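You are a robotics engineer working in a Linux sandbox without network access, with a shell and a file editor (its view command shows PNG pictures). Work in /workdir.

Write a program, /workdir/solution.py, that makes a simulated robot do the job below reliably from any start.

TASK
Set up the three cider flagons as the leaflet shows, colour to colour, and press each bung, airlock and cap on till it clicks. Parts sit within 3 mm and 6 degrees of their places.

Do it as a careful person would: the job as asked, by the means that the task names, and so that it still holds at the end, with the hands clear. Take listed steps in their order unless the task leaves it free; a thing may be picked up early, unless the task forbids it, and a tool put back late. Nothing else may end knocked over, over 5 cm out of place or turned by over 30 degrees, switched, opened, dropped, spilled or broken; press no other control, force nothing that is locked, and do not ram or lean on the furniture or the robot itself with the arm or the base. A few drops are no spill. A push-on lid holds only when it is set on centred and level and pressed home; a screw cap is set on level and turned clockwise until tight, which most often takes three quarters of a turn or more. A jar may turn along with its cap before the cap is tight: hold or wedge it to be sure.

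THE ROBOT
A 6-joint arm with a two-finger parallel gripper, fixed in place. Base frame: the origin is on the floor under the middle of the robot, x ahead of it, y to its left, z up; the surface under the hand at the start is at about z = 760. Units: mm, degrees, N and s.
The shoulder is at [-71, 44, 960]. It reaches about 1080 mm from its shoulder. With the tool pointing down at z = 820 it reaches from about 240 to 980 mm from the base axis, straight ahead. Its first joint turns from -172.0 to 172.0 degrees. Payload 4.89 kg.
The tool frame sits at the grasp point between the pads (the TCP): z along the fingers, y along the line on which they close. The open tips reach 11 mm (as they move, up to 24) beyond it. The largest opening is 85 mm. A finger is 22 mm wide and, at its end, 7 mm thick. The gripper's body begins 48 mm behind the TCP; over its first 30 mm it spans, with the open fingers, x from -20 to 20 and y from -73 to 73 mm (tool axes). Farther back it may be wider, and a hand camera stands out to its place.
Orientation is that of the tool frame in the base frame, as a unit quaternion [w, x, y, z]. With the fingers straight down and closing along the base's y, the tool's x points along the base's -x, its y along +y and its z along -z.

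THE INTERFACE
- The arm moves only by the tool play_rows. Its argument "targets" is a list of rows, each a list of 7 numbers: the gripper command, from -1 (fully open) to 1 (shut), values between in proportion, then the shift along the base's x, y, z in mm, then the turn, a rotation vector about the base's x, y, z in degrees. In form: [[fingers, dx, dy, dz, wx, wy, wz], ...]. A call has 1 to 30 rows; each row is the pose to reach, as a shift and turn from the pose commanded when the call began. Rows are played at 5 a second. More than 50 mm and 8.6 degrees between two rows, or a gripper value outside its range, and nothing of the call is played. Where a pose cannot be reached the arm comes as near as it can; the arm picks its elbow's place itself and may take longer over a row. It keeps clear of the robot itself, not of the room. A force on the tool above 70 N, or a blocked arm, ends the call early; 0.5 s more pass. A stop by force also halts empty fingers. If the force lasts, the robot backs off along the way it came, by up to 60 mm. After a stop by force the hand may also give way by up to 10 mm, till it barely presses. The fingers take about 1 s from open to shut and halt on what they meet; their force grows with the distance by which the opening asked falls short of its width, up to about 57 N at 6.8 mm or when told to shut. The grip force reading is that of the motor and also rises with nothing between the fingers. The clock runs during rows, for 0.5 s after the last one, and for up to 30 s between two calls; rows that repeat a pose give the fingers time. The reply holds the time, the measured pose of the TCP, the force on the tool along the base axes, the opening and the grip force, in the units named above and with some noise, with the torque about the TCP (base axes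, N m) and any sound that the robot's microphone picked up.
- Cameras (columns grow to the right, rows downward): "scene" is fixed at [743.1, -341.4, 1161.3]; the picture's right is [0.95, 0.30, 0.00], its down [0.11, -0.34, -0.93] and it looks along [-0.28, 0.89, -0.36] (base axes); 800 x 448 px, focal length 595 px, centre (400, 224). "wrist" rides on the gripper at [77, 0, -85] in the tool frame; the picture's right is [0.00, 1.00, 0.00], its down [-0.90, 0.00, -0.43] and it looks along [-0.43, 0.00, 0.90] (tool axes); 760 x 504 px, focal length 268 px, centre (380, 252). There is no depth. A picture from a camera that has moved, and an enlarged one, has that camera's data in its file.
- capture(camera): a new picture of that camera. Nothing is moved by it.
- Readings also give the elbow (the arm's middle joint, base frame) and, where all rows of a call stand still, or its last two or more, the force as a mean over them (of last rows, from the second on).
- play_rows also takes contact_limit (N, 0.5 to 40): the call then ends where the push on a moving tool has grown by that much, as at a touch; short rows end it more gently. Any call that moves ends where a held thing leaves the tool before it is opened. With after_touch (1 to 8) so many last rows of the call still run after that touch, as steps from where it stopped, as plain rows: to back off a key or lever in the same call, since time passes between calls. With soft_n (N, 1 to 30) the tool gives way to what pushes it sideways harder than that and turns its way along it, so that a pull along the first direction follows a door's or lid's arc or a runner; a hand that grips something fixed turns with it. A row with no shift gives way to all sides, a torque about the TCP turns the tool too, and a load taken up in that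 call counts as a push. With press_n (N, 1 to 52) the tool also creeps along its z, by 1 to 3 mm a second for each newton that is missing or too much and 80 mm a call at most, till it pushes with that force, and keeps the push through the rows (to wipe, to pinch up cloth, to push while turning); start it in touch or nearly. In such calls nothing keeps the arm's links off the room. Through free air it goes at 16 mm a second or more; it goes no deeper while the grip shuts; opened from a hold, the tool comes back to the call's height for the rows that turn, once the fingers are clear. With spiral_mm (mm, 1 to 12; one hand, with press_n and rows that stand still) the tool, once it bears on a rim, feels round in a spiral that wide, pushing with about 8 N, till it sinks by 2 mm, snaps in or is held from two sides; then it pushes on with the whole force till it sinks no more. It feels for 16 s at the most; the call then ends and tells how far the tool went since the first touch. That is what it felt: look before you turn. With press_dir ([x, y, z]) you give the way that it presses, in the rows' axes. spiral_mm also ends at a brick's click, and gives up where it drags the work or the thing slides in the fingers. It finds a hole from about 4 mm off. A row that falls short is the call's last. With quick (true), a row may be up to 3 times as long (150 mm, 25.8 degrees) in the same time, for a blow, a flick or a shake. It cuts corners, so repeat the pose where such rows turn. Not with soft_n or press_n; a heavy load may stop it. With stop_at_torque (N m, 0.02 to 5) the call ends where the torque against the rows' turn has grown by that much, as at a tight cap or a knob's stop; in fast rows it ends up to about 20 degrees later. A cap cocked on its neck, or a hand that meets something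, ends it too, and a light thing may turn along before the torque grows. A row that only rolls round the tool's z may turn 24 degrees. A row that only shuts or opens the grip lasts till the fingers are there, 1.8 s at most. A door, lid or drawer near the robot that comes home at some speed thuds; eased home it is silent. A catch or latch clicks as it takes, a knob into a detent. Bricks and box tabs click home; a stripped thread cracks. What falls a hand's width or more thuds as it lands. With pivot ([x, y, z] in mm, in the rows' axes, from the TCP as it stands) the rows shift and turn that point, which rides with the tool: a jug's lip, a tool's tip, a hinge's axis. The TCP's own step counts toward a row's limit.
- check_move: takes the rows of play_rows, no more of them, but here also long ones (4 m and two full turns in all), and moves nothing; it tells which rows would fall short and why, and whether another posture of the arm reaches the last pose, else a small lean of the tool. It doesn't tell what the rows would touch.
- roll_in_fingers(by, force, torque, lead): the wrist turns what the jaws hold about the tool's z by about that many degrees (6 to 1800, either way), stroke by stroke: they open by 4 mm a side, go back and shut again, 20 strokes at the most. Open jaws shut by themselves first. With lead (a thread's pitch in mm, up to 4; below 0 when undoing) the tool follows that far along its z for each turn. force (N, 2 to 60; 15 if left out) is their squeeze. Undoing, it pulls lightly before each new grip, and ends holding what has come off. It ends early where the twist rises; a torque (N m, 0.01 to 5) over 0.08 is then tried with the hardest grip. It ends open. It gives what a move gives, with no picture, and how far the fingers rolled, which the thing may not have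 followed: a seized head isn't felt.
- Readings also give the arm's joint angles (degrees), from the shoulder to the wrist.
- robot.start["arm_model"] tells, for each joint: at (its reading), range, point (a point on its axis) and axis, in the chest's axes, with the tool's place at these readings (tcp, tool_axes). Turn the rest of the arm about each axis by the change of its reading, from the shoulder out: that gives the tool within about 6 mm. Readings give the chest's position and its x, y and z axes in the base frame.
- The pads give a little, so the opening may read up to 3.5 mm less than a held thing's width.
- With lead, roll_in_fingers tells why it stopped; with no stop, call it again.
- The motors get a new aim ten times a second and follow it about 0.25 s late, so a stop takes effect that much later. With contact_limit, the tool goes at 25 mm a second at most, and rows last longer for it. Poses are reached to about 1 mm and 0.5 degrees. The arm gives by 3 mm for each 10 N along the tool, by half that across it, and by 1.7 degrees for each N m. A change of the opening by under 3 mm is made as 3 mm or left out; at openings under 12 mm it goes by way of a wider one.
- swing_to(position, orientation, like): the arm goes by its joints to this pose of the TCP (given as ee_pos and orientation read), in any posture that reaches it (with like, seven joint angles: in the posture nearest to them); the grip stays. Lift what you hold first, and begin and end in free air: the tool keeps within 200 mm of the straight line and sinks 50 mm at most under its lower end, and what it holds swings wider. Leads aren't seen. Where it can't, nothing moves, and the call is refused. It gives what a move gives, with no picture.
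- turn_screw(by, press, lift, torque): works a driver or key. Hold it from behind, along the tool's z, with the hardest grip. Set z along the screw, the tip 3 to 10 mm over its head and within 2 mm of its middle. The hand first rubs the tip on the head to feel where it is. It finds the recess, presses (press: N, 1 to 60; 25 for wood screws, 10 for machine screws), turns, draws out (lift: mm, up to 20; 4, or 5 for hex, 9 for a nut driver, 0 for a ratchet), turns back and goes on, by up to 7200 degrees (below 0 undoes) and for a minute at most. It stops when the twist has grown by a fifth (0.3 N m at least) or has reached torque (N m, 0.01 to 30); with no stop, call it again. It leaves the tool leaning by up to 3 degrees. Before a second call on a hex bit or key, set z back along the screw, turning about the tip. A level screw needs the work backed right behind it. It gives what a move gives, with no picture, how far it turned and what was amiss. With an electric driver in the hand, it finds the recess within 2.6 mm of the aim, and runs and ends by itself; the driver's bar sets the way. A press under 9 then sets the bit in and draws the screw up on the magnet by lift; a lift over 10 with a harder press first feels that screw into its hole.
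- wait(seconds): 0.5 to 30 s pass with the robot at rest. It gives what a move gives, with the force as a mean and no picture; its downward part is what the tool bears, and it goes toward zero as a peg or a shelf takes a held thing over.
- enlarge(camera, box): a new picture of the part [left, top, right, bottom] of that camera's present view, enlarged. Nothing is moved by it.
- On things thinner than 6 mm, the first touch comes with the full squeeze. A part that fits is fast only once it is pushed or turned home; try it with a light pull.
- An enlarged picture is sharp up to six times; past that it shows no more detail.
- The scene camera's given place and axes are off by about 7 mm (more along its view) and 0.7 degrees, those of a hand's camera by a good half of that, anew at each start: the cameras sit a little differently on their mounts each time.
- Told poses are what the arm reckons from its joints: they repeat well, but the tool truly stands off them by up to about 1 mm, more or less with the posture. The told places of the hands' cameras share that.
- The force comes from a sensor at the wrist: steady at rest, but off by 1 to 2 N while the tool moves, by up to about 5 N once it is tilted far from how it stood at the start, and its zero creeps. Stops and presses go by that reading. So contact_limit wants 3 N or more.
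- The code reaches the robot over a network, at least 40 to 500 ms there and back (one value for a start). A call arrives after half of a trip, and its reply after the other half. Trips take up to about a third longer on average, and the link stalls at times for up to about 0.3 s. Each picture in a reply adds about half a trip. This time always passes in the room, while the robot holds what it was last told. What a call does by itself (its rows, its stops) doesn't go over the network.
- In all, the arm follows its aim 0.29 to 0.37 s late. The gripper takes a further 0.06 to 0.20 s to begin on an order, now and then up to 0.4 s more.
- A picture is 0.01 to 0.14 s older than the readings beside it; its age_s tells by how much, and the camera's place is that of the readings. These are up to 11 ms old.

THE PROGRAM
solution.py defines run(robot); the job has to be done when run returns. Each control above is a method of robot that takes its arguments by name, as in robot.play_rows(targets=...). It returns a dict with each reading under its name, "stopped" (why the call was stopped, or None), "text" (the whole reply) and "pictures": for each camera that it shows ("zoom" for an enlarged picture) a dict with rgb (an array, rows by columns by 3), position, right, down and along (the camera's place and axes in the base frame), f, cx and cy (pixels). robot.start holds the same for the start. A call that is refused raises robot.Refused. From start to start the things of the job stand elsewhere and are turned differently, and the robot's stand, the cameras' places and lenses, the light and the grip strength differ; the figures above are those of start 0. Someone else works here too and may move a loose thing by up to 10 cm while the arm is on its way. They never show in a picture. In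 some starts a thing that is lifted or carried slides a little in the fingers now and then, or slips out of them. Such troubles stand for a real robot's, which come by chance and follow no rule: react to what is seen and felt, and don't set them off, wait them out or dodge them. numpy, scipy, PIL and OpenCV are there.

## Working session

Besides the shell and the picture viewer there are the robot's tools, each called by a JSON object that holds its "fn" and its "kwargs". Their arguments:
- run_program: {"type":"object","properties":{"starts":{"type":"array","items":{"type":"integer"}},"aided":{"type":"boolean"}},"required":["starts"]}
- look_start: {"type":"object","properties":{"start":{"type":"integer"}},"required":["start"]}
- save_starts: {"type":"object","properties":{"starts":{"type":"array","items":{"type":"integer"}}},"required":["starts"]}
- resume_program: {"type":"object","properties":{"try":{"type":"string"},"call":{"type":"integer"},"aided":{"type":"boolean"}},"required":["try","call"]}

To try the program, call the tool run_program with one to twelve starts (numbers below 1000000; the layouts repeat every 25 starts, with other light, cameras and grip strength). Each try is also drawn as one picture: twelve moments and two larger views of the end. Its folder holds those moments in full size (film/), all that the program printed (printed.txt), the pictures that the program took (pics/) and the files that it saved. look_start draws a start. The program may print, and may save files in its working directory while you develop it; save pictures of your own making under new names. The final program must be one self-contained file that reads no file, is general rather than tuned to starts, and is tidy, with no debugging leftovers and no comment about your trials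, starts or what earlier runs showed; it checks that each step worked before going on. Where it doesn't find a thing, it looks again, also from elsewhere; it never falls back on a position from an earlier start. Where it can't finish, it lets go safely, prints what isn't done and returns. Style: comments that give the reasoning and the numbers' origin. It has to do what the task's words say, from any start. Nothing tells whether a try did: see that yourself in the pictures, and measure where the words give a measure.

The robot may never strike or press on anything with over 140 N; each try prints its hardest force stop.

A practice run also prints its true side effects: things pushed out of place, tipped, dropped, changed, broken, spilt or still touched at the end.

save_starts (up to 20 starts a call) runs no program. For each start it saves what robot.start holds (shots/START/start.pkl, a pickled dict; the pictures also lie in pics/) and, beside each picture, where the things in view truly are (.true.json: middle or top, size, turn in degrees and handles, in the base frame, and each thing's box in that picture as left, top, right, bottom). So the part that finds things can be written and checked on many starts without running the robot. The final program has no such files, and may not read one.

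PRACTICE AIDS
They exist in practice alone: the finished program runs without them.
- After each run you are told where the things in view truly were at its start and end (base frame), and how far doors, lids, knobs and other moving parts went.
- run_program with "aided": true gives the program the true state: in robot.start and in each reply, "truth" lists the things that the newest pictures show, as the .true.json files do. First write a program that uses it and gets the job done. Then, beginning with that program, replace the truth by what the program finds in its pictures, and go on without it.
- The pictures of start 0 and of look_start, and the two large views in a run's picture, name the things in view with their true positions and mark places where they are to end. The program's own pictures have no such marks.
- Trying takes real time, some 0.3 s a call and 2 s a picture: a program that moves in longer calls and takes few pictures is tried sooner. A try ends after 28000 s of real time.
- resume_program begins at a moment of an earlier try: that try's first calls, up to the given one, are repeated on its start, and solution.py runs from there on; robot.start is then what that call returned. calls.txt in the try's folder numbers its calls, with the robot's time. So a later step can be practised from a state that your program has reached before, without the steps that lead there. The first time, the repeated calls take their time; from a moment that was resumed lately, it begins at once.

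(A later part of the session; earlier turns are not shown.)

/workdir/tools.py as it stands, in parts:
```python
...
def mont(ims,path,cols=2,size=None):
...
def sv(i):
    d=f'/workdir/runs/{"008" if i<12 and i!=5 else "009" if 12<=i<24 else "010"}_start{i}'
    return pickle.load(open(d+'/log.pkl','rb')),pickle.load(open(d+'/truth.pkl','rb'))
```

View /workdir/v/a.png

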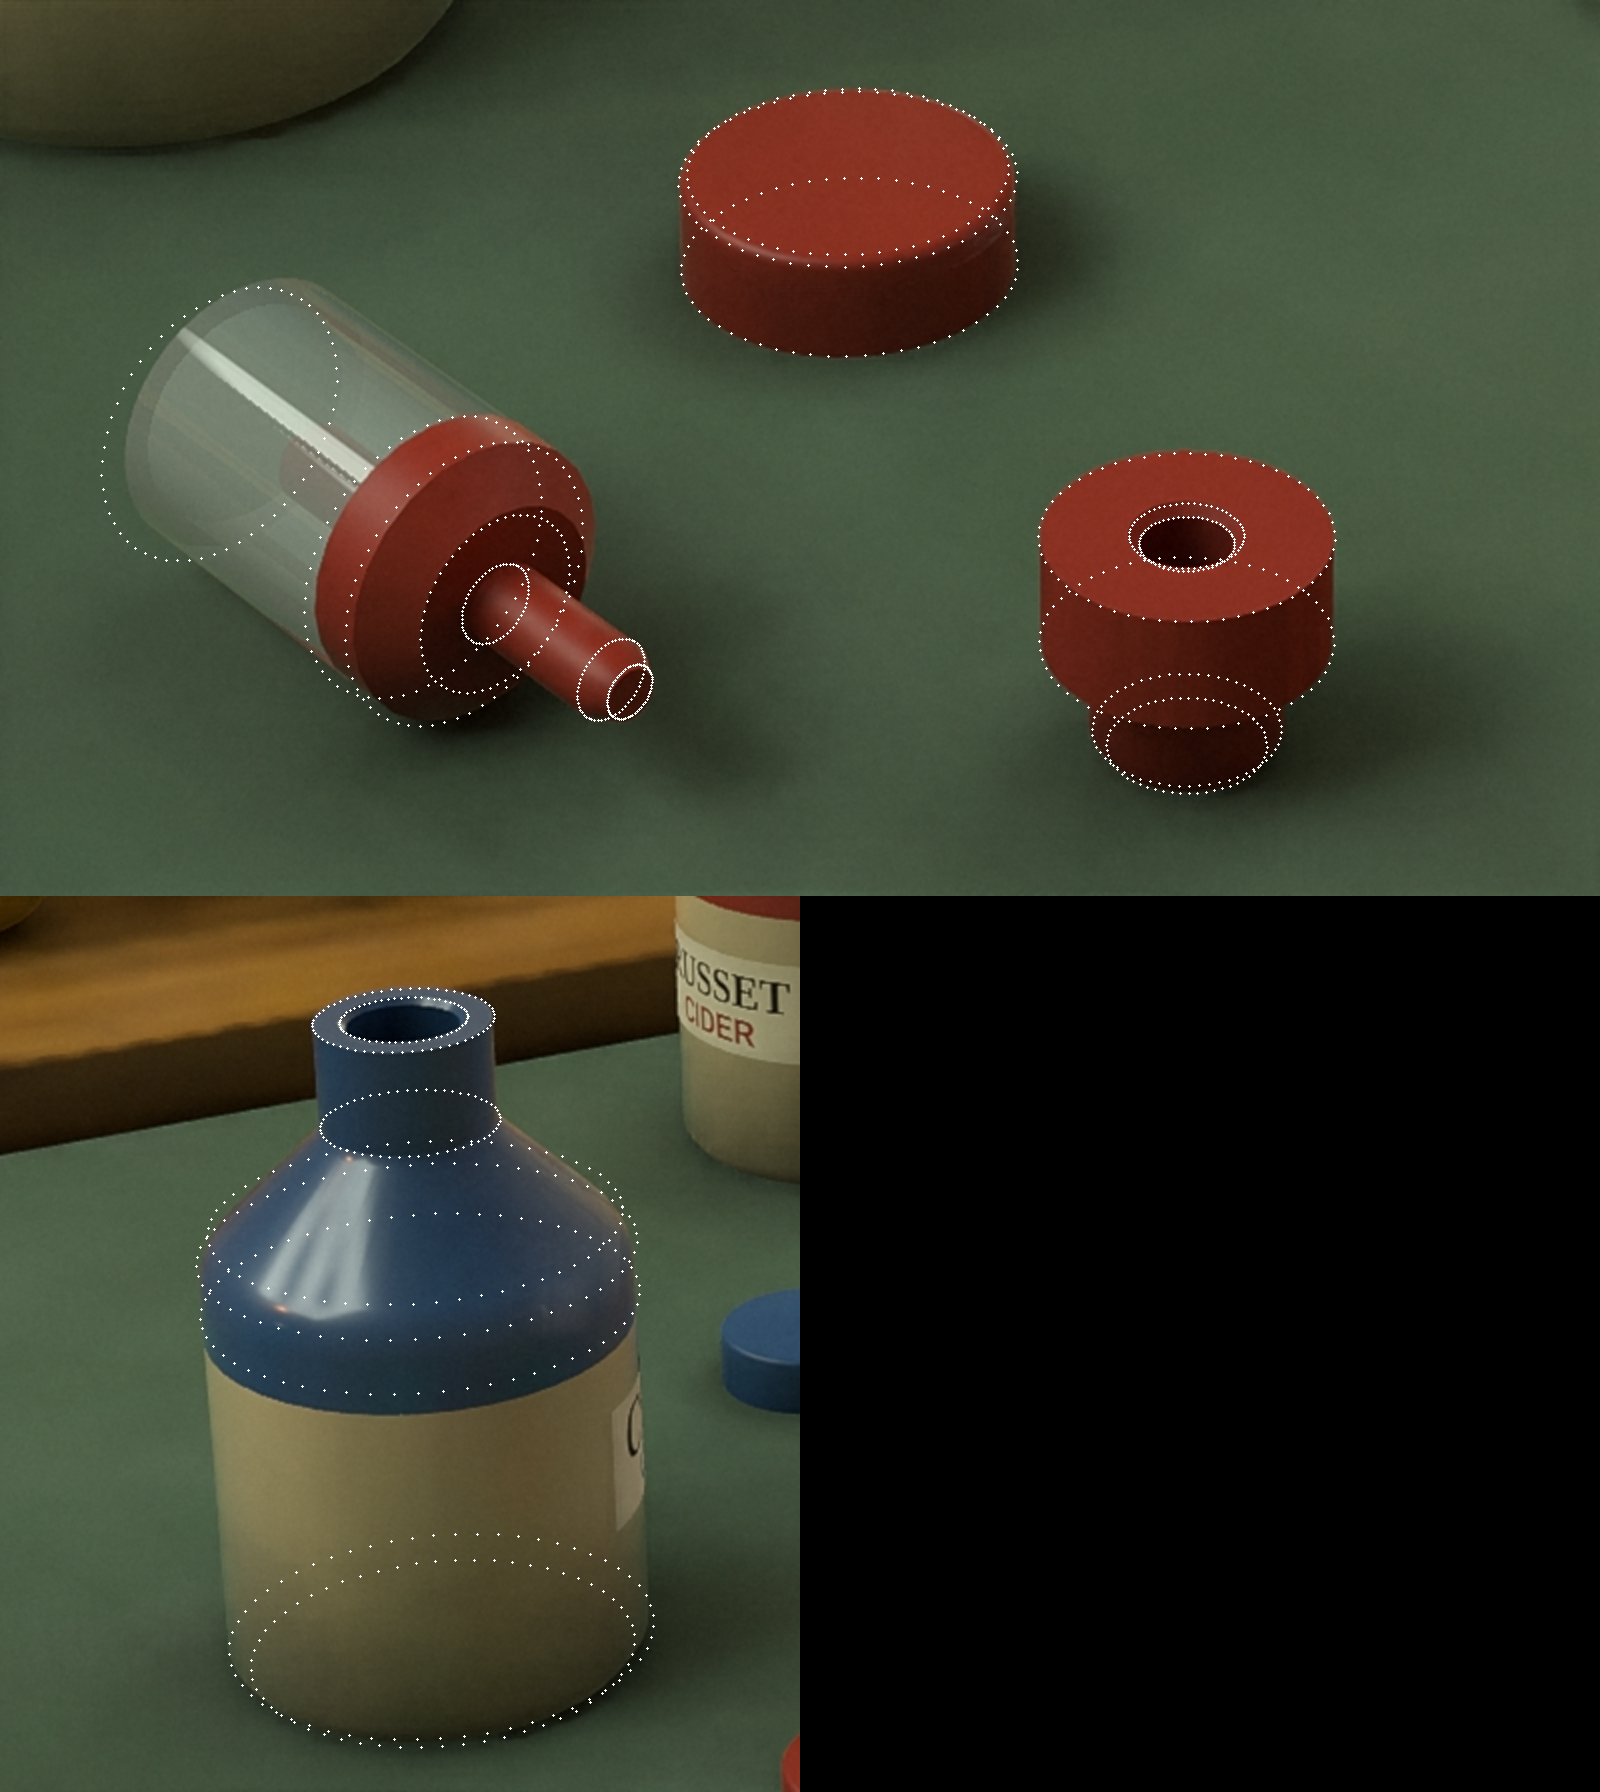

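```bash
cd /workdir; ls; cat tools.py; cat src/a_base.py
```

```text
m1.py
m2.py
m3.py
m4.py
mont.py
mount0.npy
pics
runs
shots
solution.py
src
start0
tools.py
v
import pickle,numpy as np,cv2
from PIL import Image
def mont(ims,path,cols=2,size=None):
    ims=[np.asarray(i) for i in ims]
    if size: ims=[cv2.resize(i,(int(i.shape[1]*size),int(i.shape[0]*size)),interpolation=cv2.INTER_AREA if size<1 else cv2.INTER_CUBIC) for i in ims]
    H=max(i.shape[0] for i in ims); W=max(i.shape[1] for i in ims)
    rows=(len(ims)+cols-1)//cols
    o=np.zeros((rows*H,cols*W,3),np.uint8)
    for k,i in enumerate(ims):
        if i.ndim==2: i=np.dstack([i]*3)
        o[k//cols*H:k//cols*H+i.shape[0],k%cols*W:k%cols*W+i.shape[1]]=i
    Image.fromarray(o).save(path)
def load(run): return pickle.load(open(f'/workdir/runs/{run}/log.pkl','rb'))
def proj(p,P):
    A=np.array([p['right'],p['down'],p['along']]); v=(np.asarray(P,float)-p['position'])@A.T
    return np.stack([p['cx']+p['f']*v[...,0]/v[...,2],p['cy']+p['f']*v[...,1]/v[...,2]],-1)
def backz(p,uv,z):
    A=np.array([p['right'],p['down'],p['along']]); d=np.array([(uv[0]-p['cx'])/p['f'],(uv[1]-p['cy'])/p['f'],1])@A
    o=p['position']; return (o+d*(z-o[2])/d[2])
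def sv(i):
    d=f'/workdir/runs/{"008" if i<12 and i!=5 else "009" if 12<=i<24 else "010"}_start{i}'
    return pickle.load(open(d+'/log.pkl','rb')),pickle.load(open(d+'/truth.pkl','rb'))
import cv2
import numpy as np
from scipy import ndimage
from scipy.optimize import least_squares
from scipy.spatial.transform import Rotation

# ------------------------------------------------------------------------------------------
# Small geometry. Lengths are mm, angles degrees, forces N. A pose is a pair (point, axes).
# ------------------------------------------------------------------------------------------

UP = np.array([0.0, 0.0, 1.0])


class Trouble(Exception):
    """A step did not work; the message says what was seen or felt."""


def unit(v):
    return np.asarray(v, float) / np.linalg.norm(v)


def turn(rotvec):
    return Rotation.from_rotvec(np.asarray(rotvec, float), degrees=True).as_matrix()


def rotvec(matrix):
    return Rotation.from_matrix(matrix).as_rotvec(degrees=True)


def heading(degrees):
    return np.array([np.cos(np.radians(degrees)), np.sin(np.radians(degrees)), 0.0])


def heading_of(v):
    return np.degrees(np.arctan2(v[1], v[0]))


def wrap(degrees):
    return (degrees + 180.0) % 360.0 - 180.0


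def angle_between(a, b):
    return np.degrees(np.arctan2(np.linalg.norm(np.cross(a, b)), np.dot(a, b)))


def axes_about(axis):
    """Right-handed axes (as columns) whose third is the given direction."""
    first = unit(np.cross(axis, UP if abs(axis[2]) < 0.9 else [0.0, 1.0, 0.0]))
    return np.column_stack([first, np.cross(axis, first), axis])


def shortest_turn(a, b):
    """The least rotation that takes direction a to direction b."""
    normal = np.cross(a, b)
    if np.linalg.norm(normal) < 1e-9:
        normal = axes_about(a)[:, 0]
    return turn(unit(normal) * angle_between(a, b))


def tool_down(yaw, lean=0.0):
    """Tool axes with the fingers down and the camera looking toward the heading `yaw`.
    A positive lean tips the hand toward that heading, which raises the camera."""
    return turn(UP * yaw) @ np.diag([-1.0, 1.0, -1.0]) @ turn([0.0, lean, 0.0])


def between(a, b, share):
    """The pose that share of the straight way from pose a to pose b."""
    return a[0] + share * (b[0] - a[0]), turn(share * rotvec(b[1] @ a[1].T)) @ a[1]


def shifted(pose, by):
    return pose[0] + by, pose[1]


def compose(outer, inner):
    return outer[0] + outer[1] @ inner[0], outer[1] @ inner[1]


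def inverse(pose):
    return -pose[1].T @ pose[0], pose[1].T


# ------------------------------------------------------------------------------------------
# The arm
# ------------------------------------------------------------------------------------------

FULL_GAP = 85.0


def tip_reach(gap):
    """How far the fingertips stand out beyond the TCP: each finger swings on a 57 mm link,
    which gives the 11 mm (open) to 24 mm (nearly shut) of the gripper's description."""
    return 24.4 - 57.0 + np.sqrt(57.0 ** 2 - (gap / 2 - 5.4) ** 2)


class Kinematics:
    """Closed-form kinematics from robot.start["arm_model"], for planning only. All motion stays
    in the posture of the start (elbow up, wrist not flipped), so no singular pose is crossed."""

    def __init__(self, start):
        model = start["arm_model"]
        real = [0, 1, 3, 4, 5, 6]                      # the model's third joint is a dummy
        points = np.array(model["point"])[real] + start["chest position"]
        side = np.array(model["axis"][1])
        in_plane = points - np.outer((points - points[0]) @ side, side)
        self.base = points[0]
        self.upper = np.linalg.norm(in_plane[2] - in_plane[1])
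        self.fore = np.linalg.norm(in_plane[3] - in_plane[2])
        self.side_shoulder, self.side_fore, _, self.side_wrist = (points[1:5] - points[0]) @ side
        along, out = np.array(model["axis"][6]), -np.array(model["axis"][5])
        self.wrist = (points[5] - points[4]) @ out
        self.hand = (np.add(model["tcp"], start["chest position"]) - points[4]) @ along
        self.limits = np.array(model["range"])[real]
        # Stay 4 degrees inside the stops, 12 short of the stretched elbow and 18 from the
        # wrist's singular poses: near these, small steps of the tool need large ones of the joints.
        self.limits += [4.0, -4.0]
        self.limits[2, 0] = max(self.limits[2, 0], 12.0)
        self.limits[4] = [18.0, 162.0]

    def joints(self, pose, slack=0.0):
        """The six joint angles for a tool pose, or None where it is out of reach."""
        point, axes = pose
        along = axes[:, 2]
        centre = point - self.hand * along - self.base
        radius = np.hypot(centre[0], centre[1])
        if radius < self.side_wrist + 60:
            return None
        q1 = wrap(heading_of(centre) - np.degrees(np.arcsin(self.side_wrist / radius)))
        ahead = heading(q1)
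        side = np.array([-ahead[1], ahead[0], 0.0])
        out = np.cross(along, side)
        q5 = np.degrees(np.arctan2(np.linalg.norm(out), along @ side))
        out /= np.linalg.norm(out) + 1e-12
        wrist = centre - self.wrist * out
        r, z = wrist @ ahead, wrist[2]
        cosine = (r * r + z * z - self.upper ** 2 - self.fore ** 2) / (2 * self.upper * self.fore)
        if abs(cosine) > 1:
            return None
        bend = np.arccos(cosine)
        q2 = np.degrees(np.arctan2(r, z) - np.arctan2(self.fore * np.sin(bend),
                                                      self.upper + self.fore * cosine))
        q3 = np.degrees(bend)
        q4 = q2 + q3 + np.degrees(np.arctan2(out[2], out @ ahead))
        q6 = np.degrees(np.arctan2(axes[:, 0] @ np.cross(out, along), -axes[:, 0] @ out))
        q = np.array([q1, q2, q3, q4, q5, q6])
        inside = np.all(q >= self.limits[:, 0] - slack) and np.all(q <= self.limits[:, 1] + slack)
        return q if inside else None

    def _chain(self, q):
        s, c = np.sin(np.radians(q)), np.cos(np.radians(q))
        ahead, side = np.array([c[0], s[0], 0.0]), np.array([-s[0], c[0], 0.0])
        fore, rise = np.radians(q[1] + q[2]), np.radians(q[3] - q[1] - q[2])
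        elbow = self.base + self.upper * (s[1] * ahead + c[1] * UP)
        wrist = elbow + self.fore * (np.sin(fore) * ahead + np.cos(fore) * UP)
        out = np.cos(rise) * ahead + np.sin(rise) * UP
        along = c[4] * side - s[4] * np.cross(out, side)
        centre = wrist + self.side_wrist * side + self.wrist * out
        x = -c[5] * out + s[5] * np.cross(out, along)
        pose = centre + self.hand * along, np.column_stack([x, np.cross(along, x), along])
        return pose, side, elbow, wrist, out, centre

    def pose(self, q):
        return self._chain(q)[0]

    def balls(self, q):
        """The arm behind the gripper as balls (centres, radii), after the housings' outlines."""
        pose, side, elbow, wrist, out, centre = self._chain(q)
        along, bend = pose[1][:, 2], wrist + self.side_wrist * side
        links = [(self.base + self.side_shoulder * side, elbow + self.side_shoulder * side, 62, 7),
                 (elbow - 10 * side, elbow + (self.side_shoulder + 25) * side, 68, 4),
                 (elbow + self.side_fore * side, wrist + self.side_fore * side, 48, 10),
                 (wrist - 25 * side, bend, 50, 5),
                 (bend - 30 * out, centre, 50, 5),
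                 (centre - 30 * along, centre + 80 * along, 48, 5)]
        centres = np.vstack([np.linspace(a, b, n) for a, b, _, n in links])
        return centres, np.concatenate([np.full(n, float(r)) for _, _, r, n in links])


class Arm:
    """Absolute moves on top of play_rows, which counts from the pose last commanded."""

    def __init__(self, robot):
        self.robot = robot
        self.kinematics = Kinematics(robot.start)
        self.reading = robot.start
        self.aim = self.pose
        self.opening = FULL_GAP
        self.heard = []

    @property
    def pose(self):
        w, x, y, z = self.reading["orientation"]
        return np.array(self.reading["ee_pos"], float), Rotation.from_quat([x, y, z, w]).as_matrix()

    @property
    def gap(self):
        return self.reading["finger_gap"]

    @property
    def force(self):
        return np.array(self.reading.get("mean force") or self.reading["force"], float)

    def _take(self, reading):
        self.reading = reading
        self.heard += [line[6:].strip() for line in reading["text"].splitlines()
                       if line.startswith("heard:")]

    def follow(self, poses, step=45.0, rest=0, **options):
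        """Goes straight from pose to pose, `step` mm and 8 degrees a row at most, and stands
        still for `rest` rows. Returns why it was stopped, or None."""
        rows, last = [], self.aim
        for pose in poses:
            count = int(np.ceil(max(np.linalg.norm(pose[0] - last[0]) / step,
                                    np.linalg.norm(rotvec(pose[1] @ last[1].T)) / 8.0, 1e-6)))
            rows += [between(last, pose, (i + 1) / count) for i in range(count)]
            last = pose
        rows += [last] * rest
        fingers = float(np.clip(1 - 2 * self.opening / FULL_GAP, -1, 1))
        while rows:
            # 20 rows keep a call's turn under 180 degrees; the still rows stay with the last call.
            count = 20 if len(rows) > 20 + rest else len(rows)
            part, rows = rows[:count], rows[count:]
            targets = [[fingers, *(p - self.aim[0]).tolist(), *rotvec(r @ self.aim[1].T).tolist()]
                       for p, r in part]
            self._take(self.robot.play_rows(targets=targets, **options))
            if self.reading["stopped"]:
                self.aim = self.pose                   # a stop makes the pose reached the aim
                return self.reading["stopped"]
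            self.aim = part[-1]
        return None

    def rest(self, rows=3):
        return self.follow([], rest=rows)

    def open_to(self, opening):
        self.opening = float(np.clip(opening, 0, FULL_GAP))
        self.rest(3)
```

```bash
cd /workdir; cat src/e4.py; ls runs | tail -40; ls v | head -80
```

```text
import pickle
def run(robot):
    arm=Arm(robot); K=arm.kinematics; log=[]; truth={}
    def pic(cam,tag=''):
        r=robot.capture(camera=cam); p=dict(r['pictures'][cam]); p['rgb']=np.array(p['rgb'])
        p.update(tcp=arm.pose[0],R=arm.pose[1],gap=arm.gap,tag=tag,cam=cam); log.append(p)
        for t in r['truth']: truth[(t['name'],tuple(t['centre']))]=t
    def swing(pose):
        a,b=K.joints(arm.aim,9),K.joints(pose); n=int(np.abs(a-b).max()/6)+1
        ps=[K.pose(a+(b-a)*i/n) for i in range(1,n)]
        ps=[(np.array([p[0],p[1],max(p[2],1075)]),R) for p,R in ps]
        s=arm.follow(ps+[pose],rest=2)
        if s: print('STOP',s)
        return np.abs(K.joints(arm.pose,9)-np.array(arm.reading['joint angles'])[[0,1,3,4,5,6]]).max()
    def view(target,yaw,offs,tag):
        best=None
        for dy in (0,15,-15,30,-30):
          for back in (0,60,120,180,240):
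            for h in (470,440):
                c=target+offs+UP*h; c=c-back*unit([c[0]-60,c[1],0])
                R=tool_down(yaw+dy); s=R@[-np.sin(.16),0,np.cos(.16)]
                R=shortest_turn(s,unit(target-c))@R; p=c-R@[76.5,0,-85]
                if K.joints((p,R)) is not None and p[2]>1075:
                    cost=abs(dy)+back/3+(470-h)/3
                    if best is None or cost<best[0]: best=(cost,(p,R))
        if best: e=swing(best[1]); pic('wrist',tag); return round(best[0]),round(e,1)
    pic('scene','start'); arm.follow([(np.array([*arm.aim[0][:2],1120.]),arm.aim[1])])
    c=np.mean([t['centre'] for t in truth.values() if t['name'] in('bung','dust cap','airlock')],0); c[2]=740
    out=[view(c,heading_of(c-[60,0,0]),-70*unit([c[0]-60,c[1],0]),'first')]
    st=[t for t in truth.values() if t['name']=='airlock stand']
    for dx,dy in ((120,0),(0,120),(0,-120),(-120,0)):
        if st: break
        view(c+[dx,dy,0],heading_of(c-[60,0,0]),-70*unit([c[0]-60,c[1],0]),'extra'); st=[t for t in truth.values() if t['name']=='airlock stand']
    yaw=st[0]['yaw']; u=heading(yaw); w=heading(yaw+90); o=np.array(st[0]['centre'])-219*u+11*w; o[2]=740
    for tx,ty,y,ox,oy in ((0,-80,90,0,-130),(-130,-90,180,140,20),(150,-70,0,-140,20),(0,-110,-90,0,150)):
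        out.append(view(o+tx*u+ty*w,yaw+y,ox*u+oy*w,'survey'))
    pic('scene','end')
    pickle.dump(log,open('log.pkl','wb')); pickle.dump(list(truth.values()),open('truth.pkl','wb'))
002_start1
004_start0
005_start0
006_start0
007_start0
008_start0
008_start1
008_start10
008_start11
008_start2
008_start3
008_start4
008_start5
008_start6
008_start7
008_start8
008_start9
009_start12
009_start13
009_start14
009_start15
009_start16
009_start17
009_start18
009_start19
009_start20
009_start21
009_start22
009_start23
010_start24
010_start5
a.png
b.png
scene_0.png
scene_12.png
scene_18.png
scene_24.png
scene_6.png
wrist_0.png
wrist_12.png
wrist_18.png
wrist_24.png
wrist_6.png
```

```bash
cd /workdir; cat > /tmp/a.py <<'E'
from tools import *
log,truth=sv(1)
mont([p['rgb'] for p in log][:6],'v/a.png',2)
for t in truth: print({k:v for k,v in t.items() if k!='box'})
E
PYTHONPATH=. python /tmp/a.py
```

```text
Traceback (most recent call last):
  File "/tmp/a.py", line 1, in <module>
    from tools import *
  File "/workdir/tools.py", line 1, in <module>
    import pickle,numpy as np,cv2
ModuleNotFoundError: No module named 'cv2'
```

View /workdir/v/a.png

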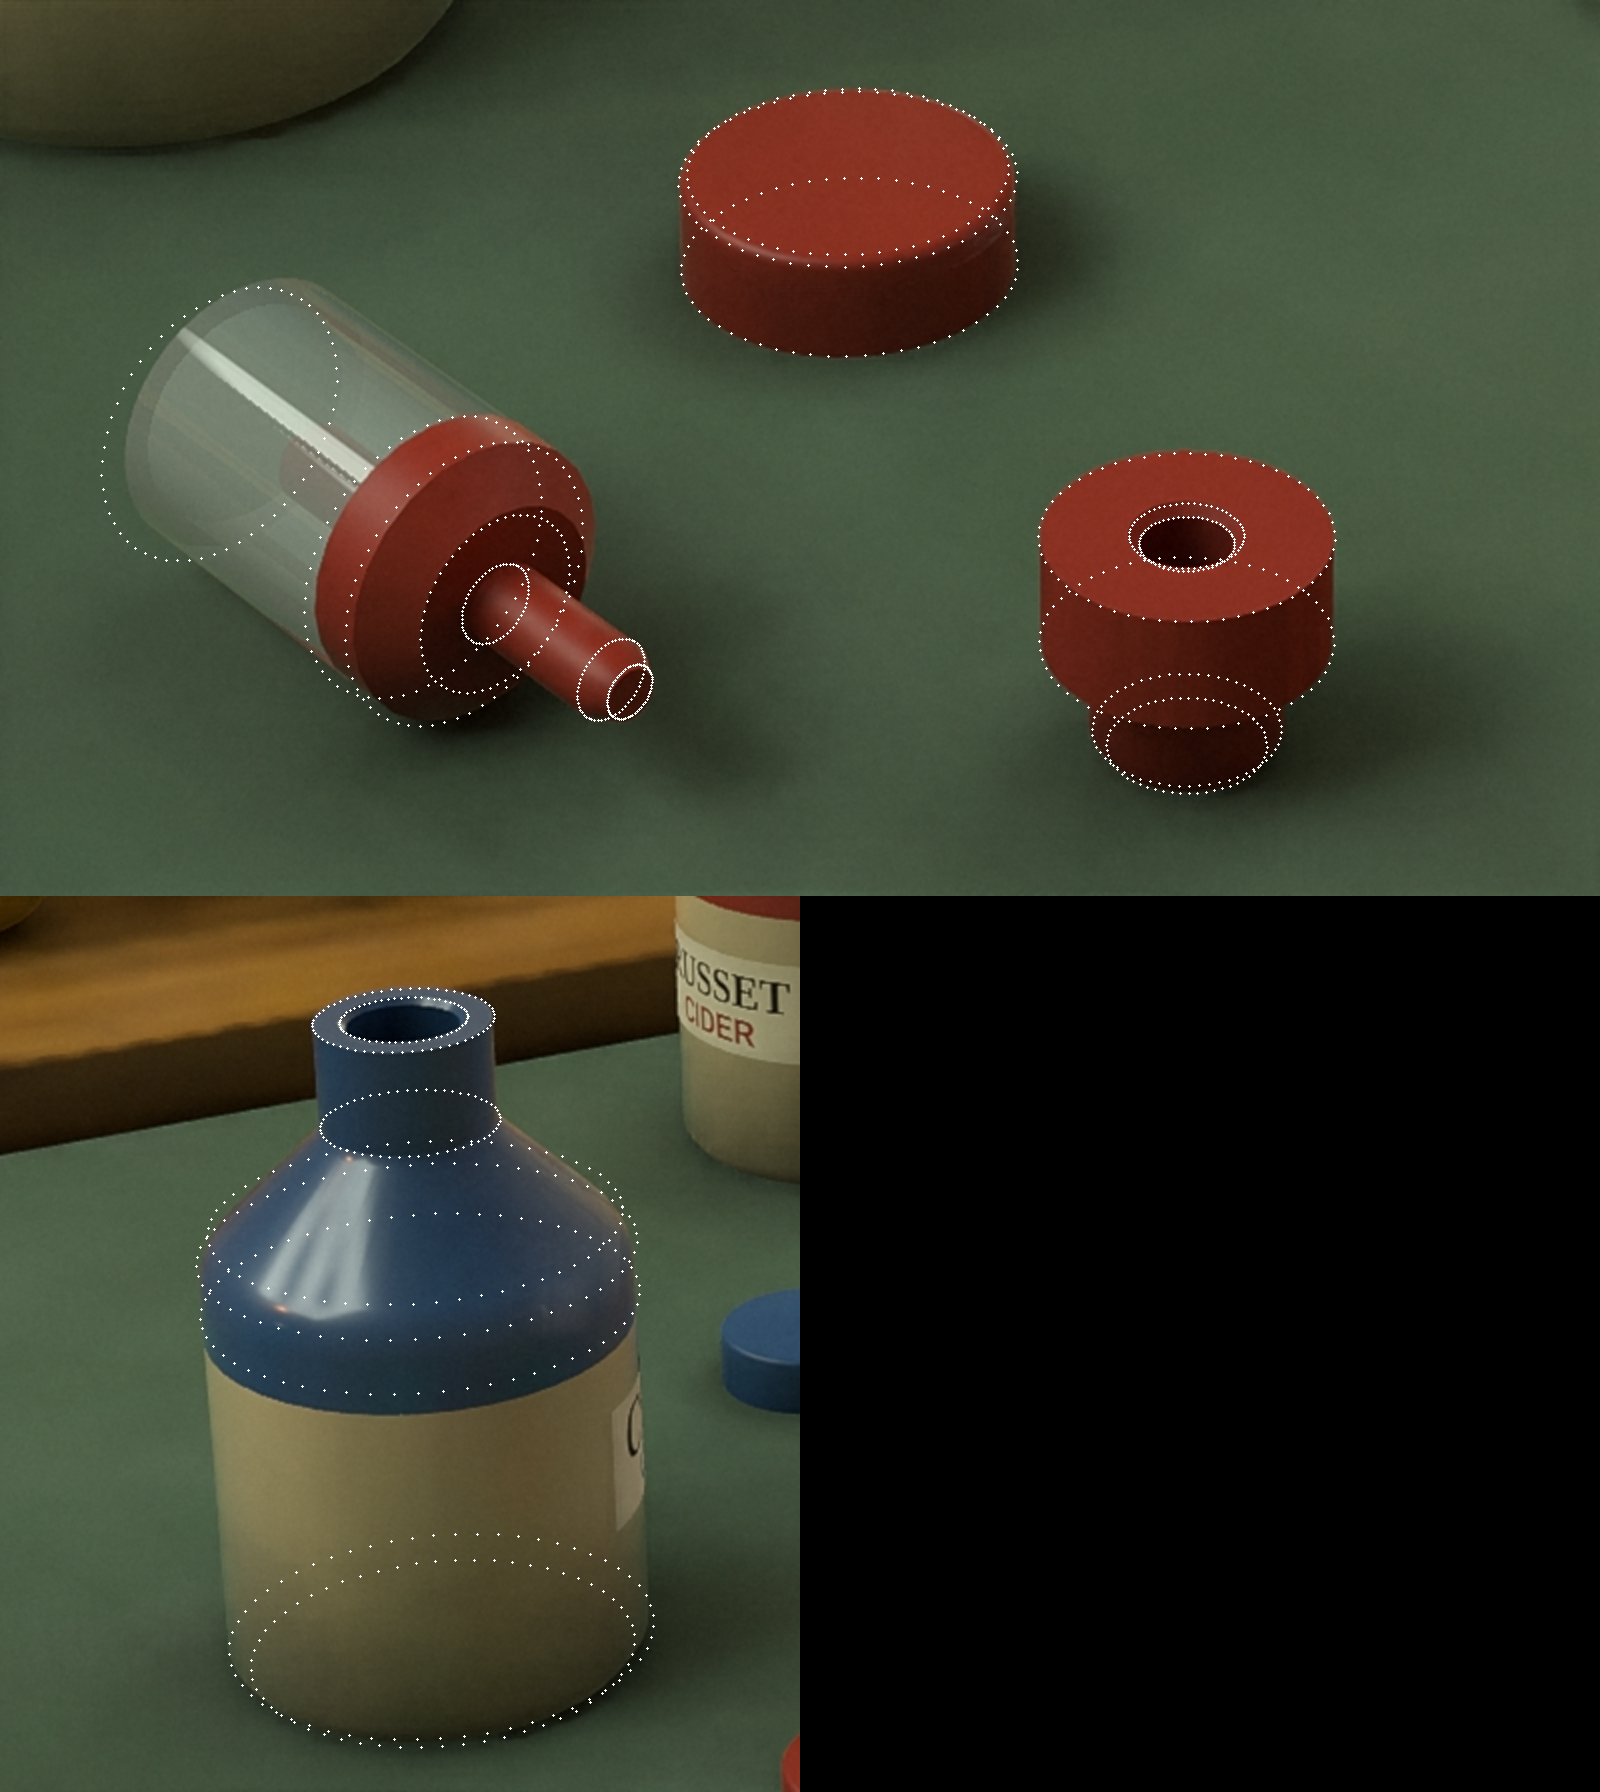

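```bash
cd /workdir; echo $PYTHONPATH; cat > t.py <<'E'
from tools import *
log,truth=sv(1)
mont([p['rgb'] for p in log][:6],'v/a.png',2)
for t in truth: print({k:v for k,v in t.items() if k!='box'})
E
python t.py
```

```text
{'name': 'stoneware flagon', 'centre': [613.0, 686.0, 807.0], 'size': [84.0, 84.0, 135.0], 'yaw': -80.0, 'tilt': 0, 'foot_top_z': [740.0, 875.0]}
{'name': 'stoneware flagon', 'centre': [817.0, 671.0, 807.0], 'size': [84.0, 84.0, 135.0], 'yaw': -69.0, 'tilt': 0, 'foot_top_z': [740.0, 875.0]}
{'name': 'stoneware flagon', 'centre': [432.0, 661.0, 807.0], 'size': [84.0, 84.0, 135.0], 'yaw': -129.0, 'tilt': 0, 'foot_top_z': [740.0, 875.0]}
{'name': 'bung', 'centre': [732.0, 550.0, 753.0], 'size': [31.0, 31.0, 26.0], 'yaw': 52.0, 'tilt': 0, 'foot_top_z': [740.0, 766.0]}
{'name': 'airlock', 'centre': [535.0, 415.0, 756.0], 'size': [32.0, 32.0, 70.0], 'yaw': -68.0, 'tilt': 91, 'foot_top_z': [735.0, 777.0]}
{'name': 'dust cap', 'centre': [652.0, 113.0, 746.0], 'size': [40.0, 40.0, 13.0], 'yaw': -93.0, 'tilt': 0, 'foot_top_z': [740.0, 753.0]}
{'name': 'bung', 'centre': [412.0, 473.0, 753.0], 'size': [31.0, 31.0, 26.0], 'yaw': 85.0, 'tilt': 0, 'foot_top_z': [740.0, 766.0]}
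{'name': 'airlock', 'centre': [663.0, 316.0, 762.0], 'size': [32.0, 32.0, 70.0], 'yaw': 148.0, 'tilt': 90, 'foot_top_z': [743.0, 780.0]}
{'name': 'dust cap', 'centre': [447.0, 269.0, 746.0], 'size': [40.0, 40.0, 13.0], 'yaw': -94.0, 'tilt': 0, 'foot_top_z': [740.0, 753.0]}
{'name': 'bung', 'centre': [756.0, 454.0, 753.0], 'size': [31.0, 31.0, 26.0], 'yaw': -10.0, 'tilt': 0, 'foot_top_z': [740.0, 766.0]}
{'name': 'airlock', 'centre': [673.0, 253.0, 756.0], 'size': [32.0, 32.0, 70.0], 'yaw': 95.0, 'tilt': 90, 'foot_top_z': [734.0, 777.0]}
{'name': 'dust cap', 'centre': [468.0, 384.0, 746.0], 'size': [40.0, 40.0, 13.0], 'yaw': -98.0, 'tilt': 0, 'foot_top_z': [740.0, 753.0]}
{'name': 'airlock stand', 'centre': [668.0, 215.0, 755.0], 'size': [44.0, 160.0, 30.0], 'yaw': -90.0, 'tilt': 0, 'foot_top_z': [740.0, 770.0]}
{'name': 'cheese mould', 'centre': [558.0, 68.0, 771.0], 'size': [65.0, 65.0, 62.0], 'yaw': -90.0, 'tilt': 0, 'foot_top_z': [740.0, 802.0]}
{'name': 'cider flagons leaflet', 'centre': [890.0, 383.0, 873.0], 'size': [420.0, 193.0, 265.0], 'yaw': -90.0, 'tilt': 0, 'foot_top_z': [740.0, 1005.0]}
```

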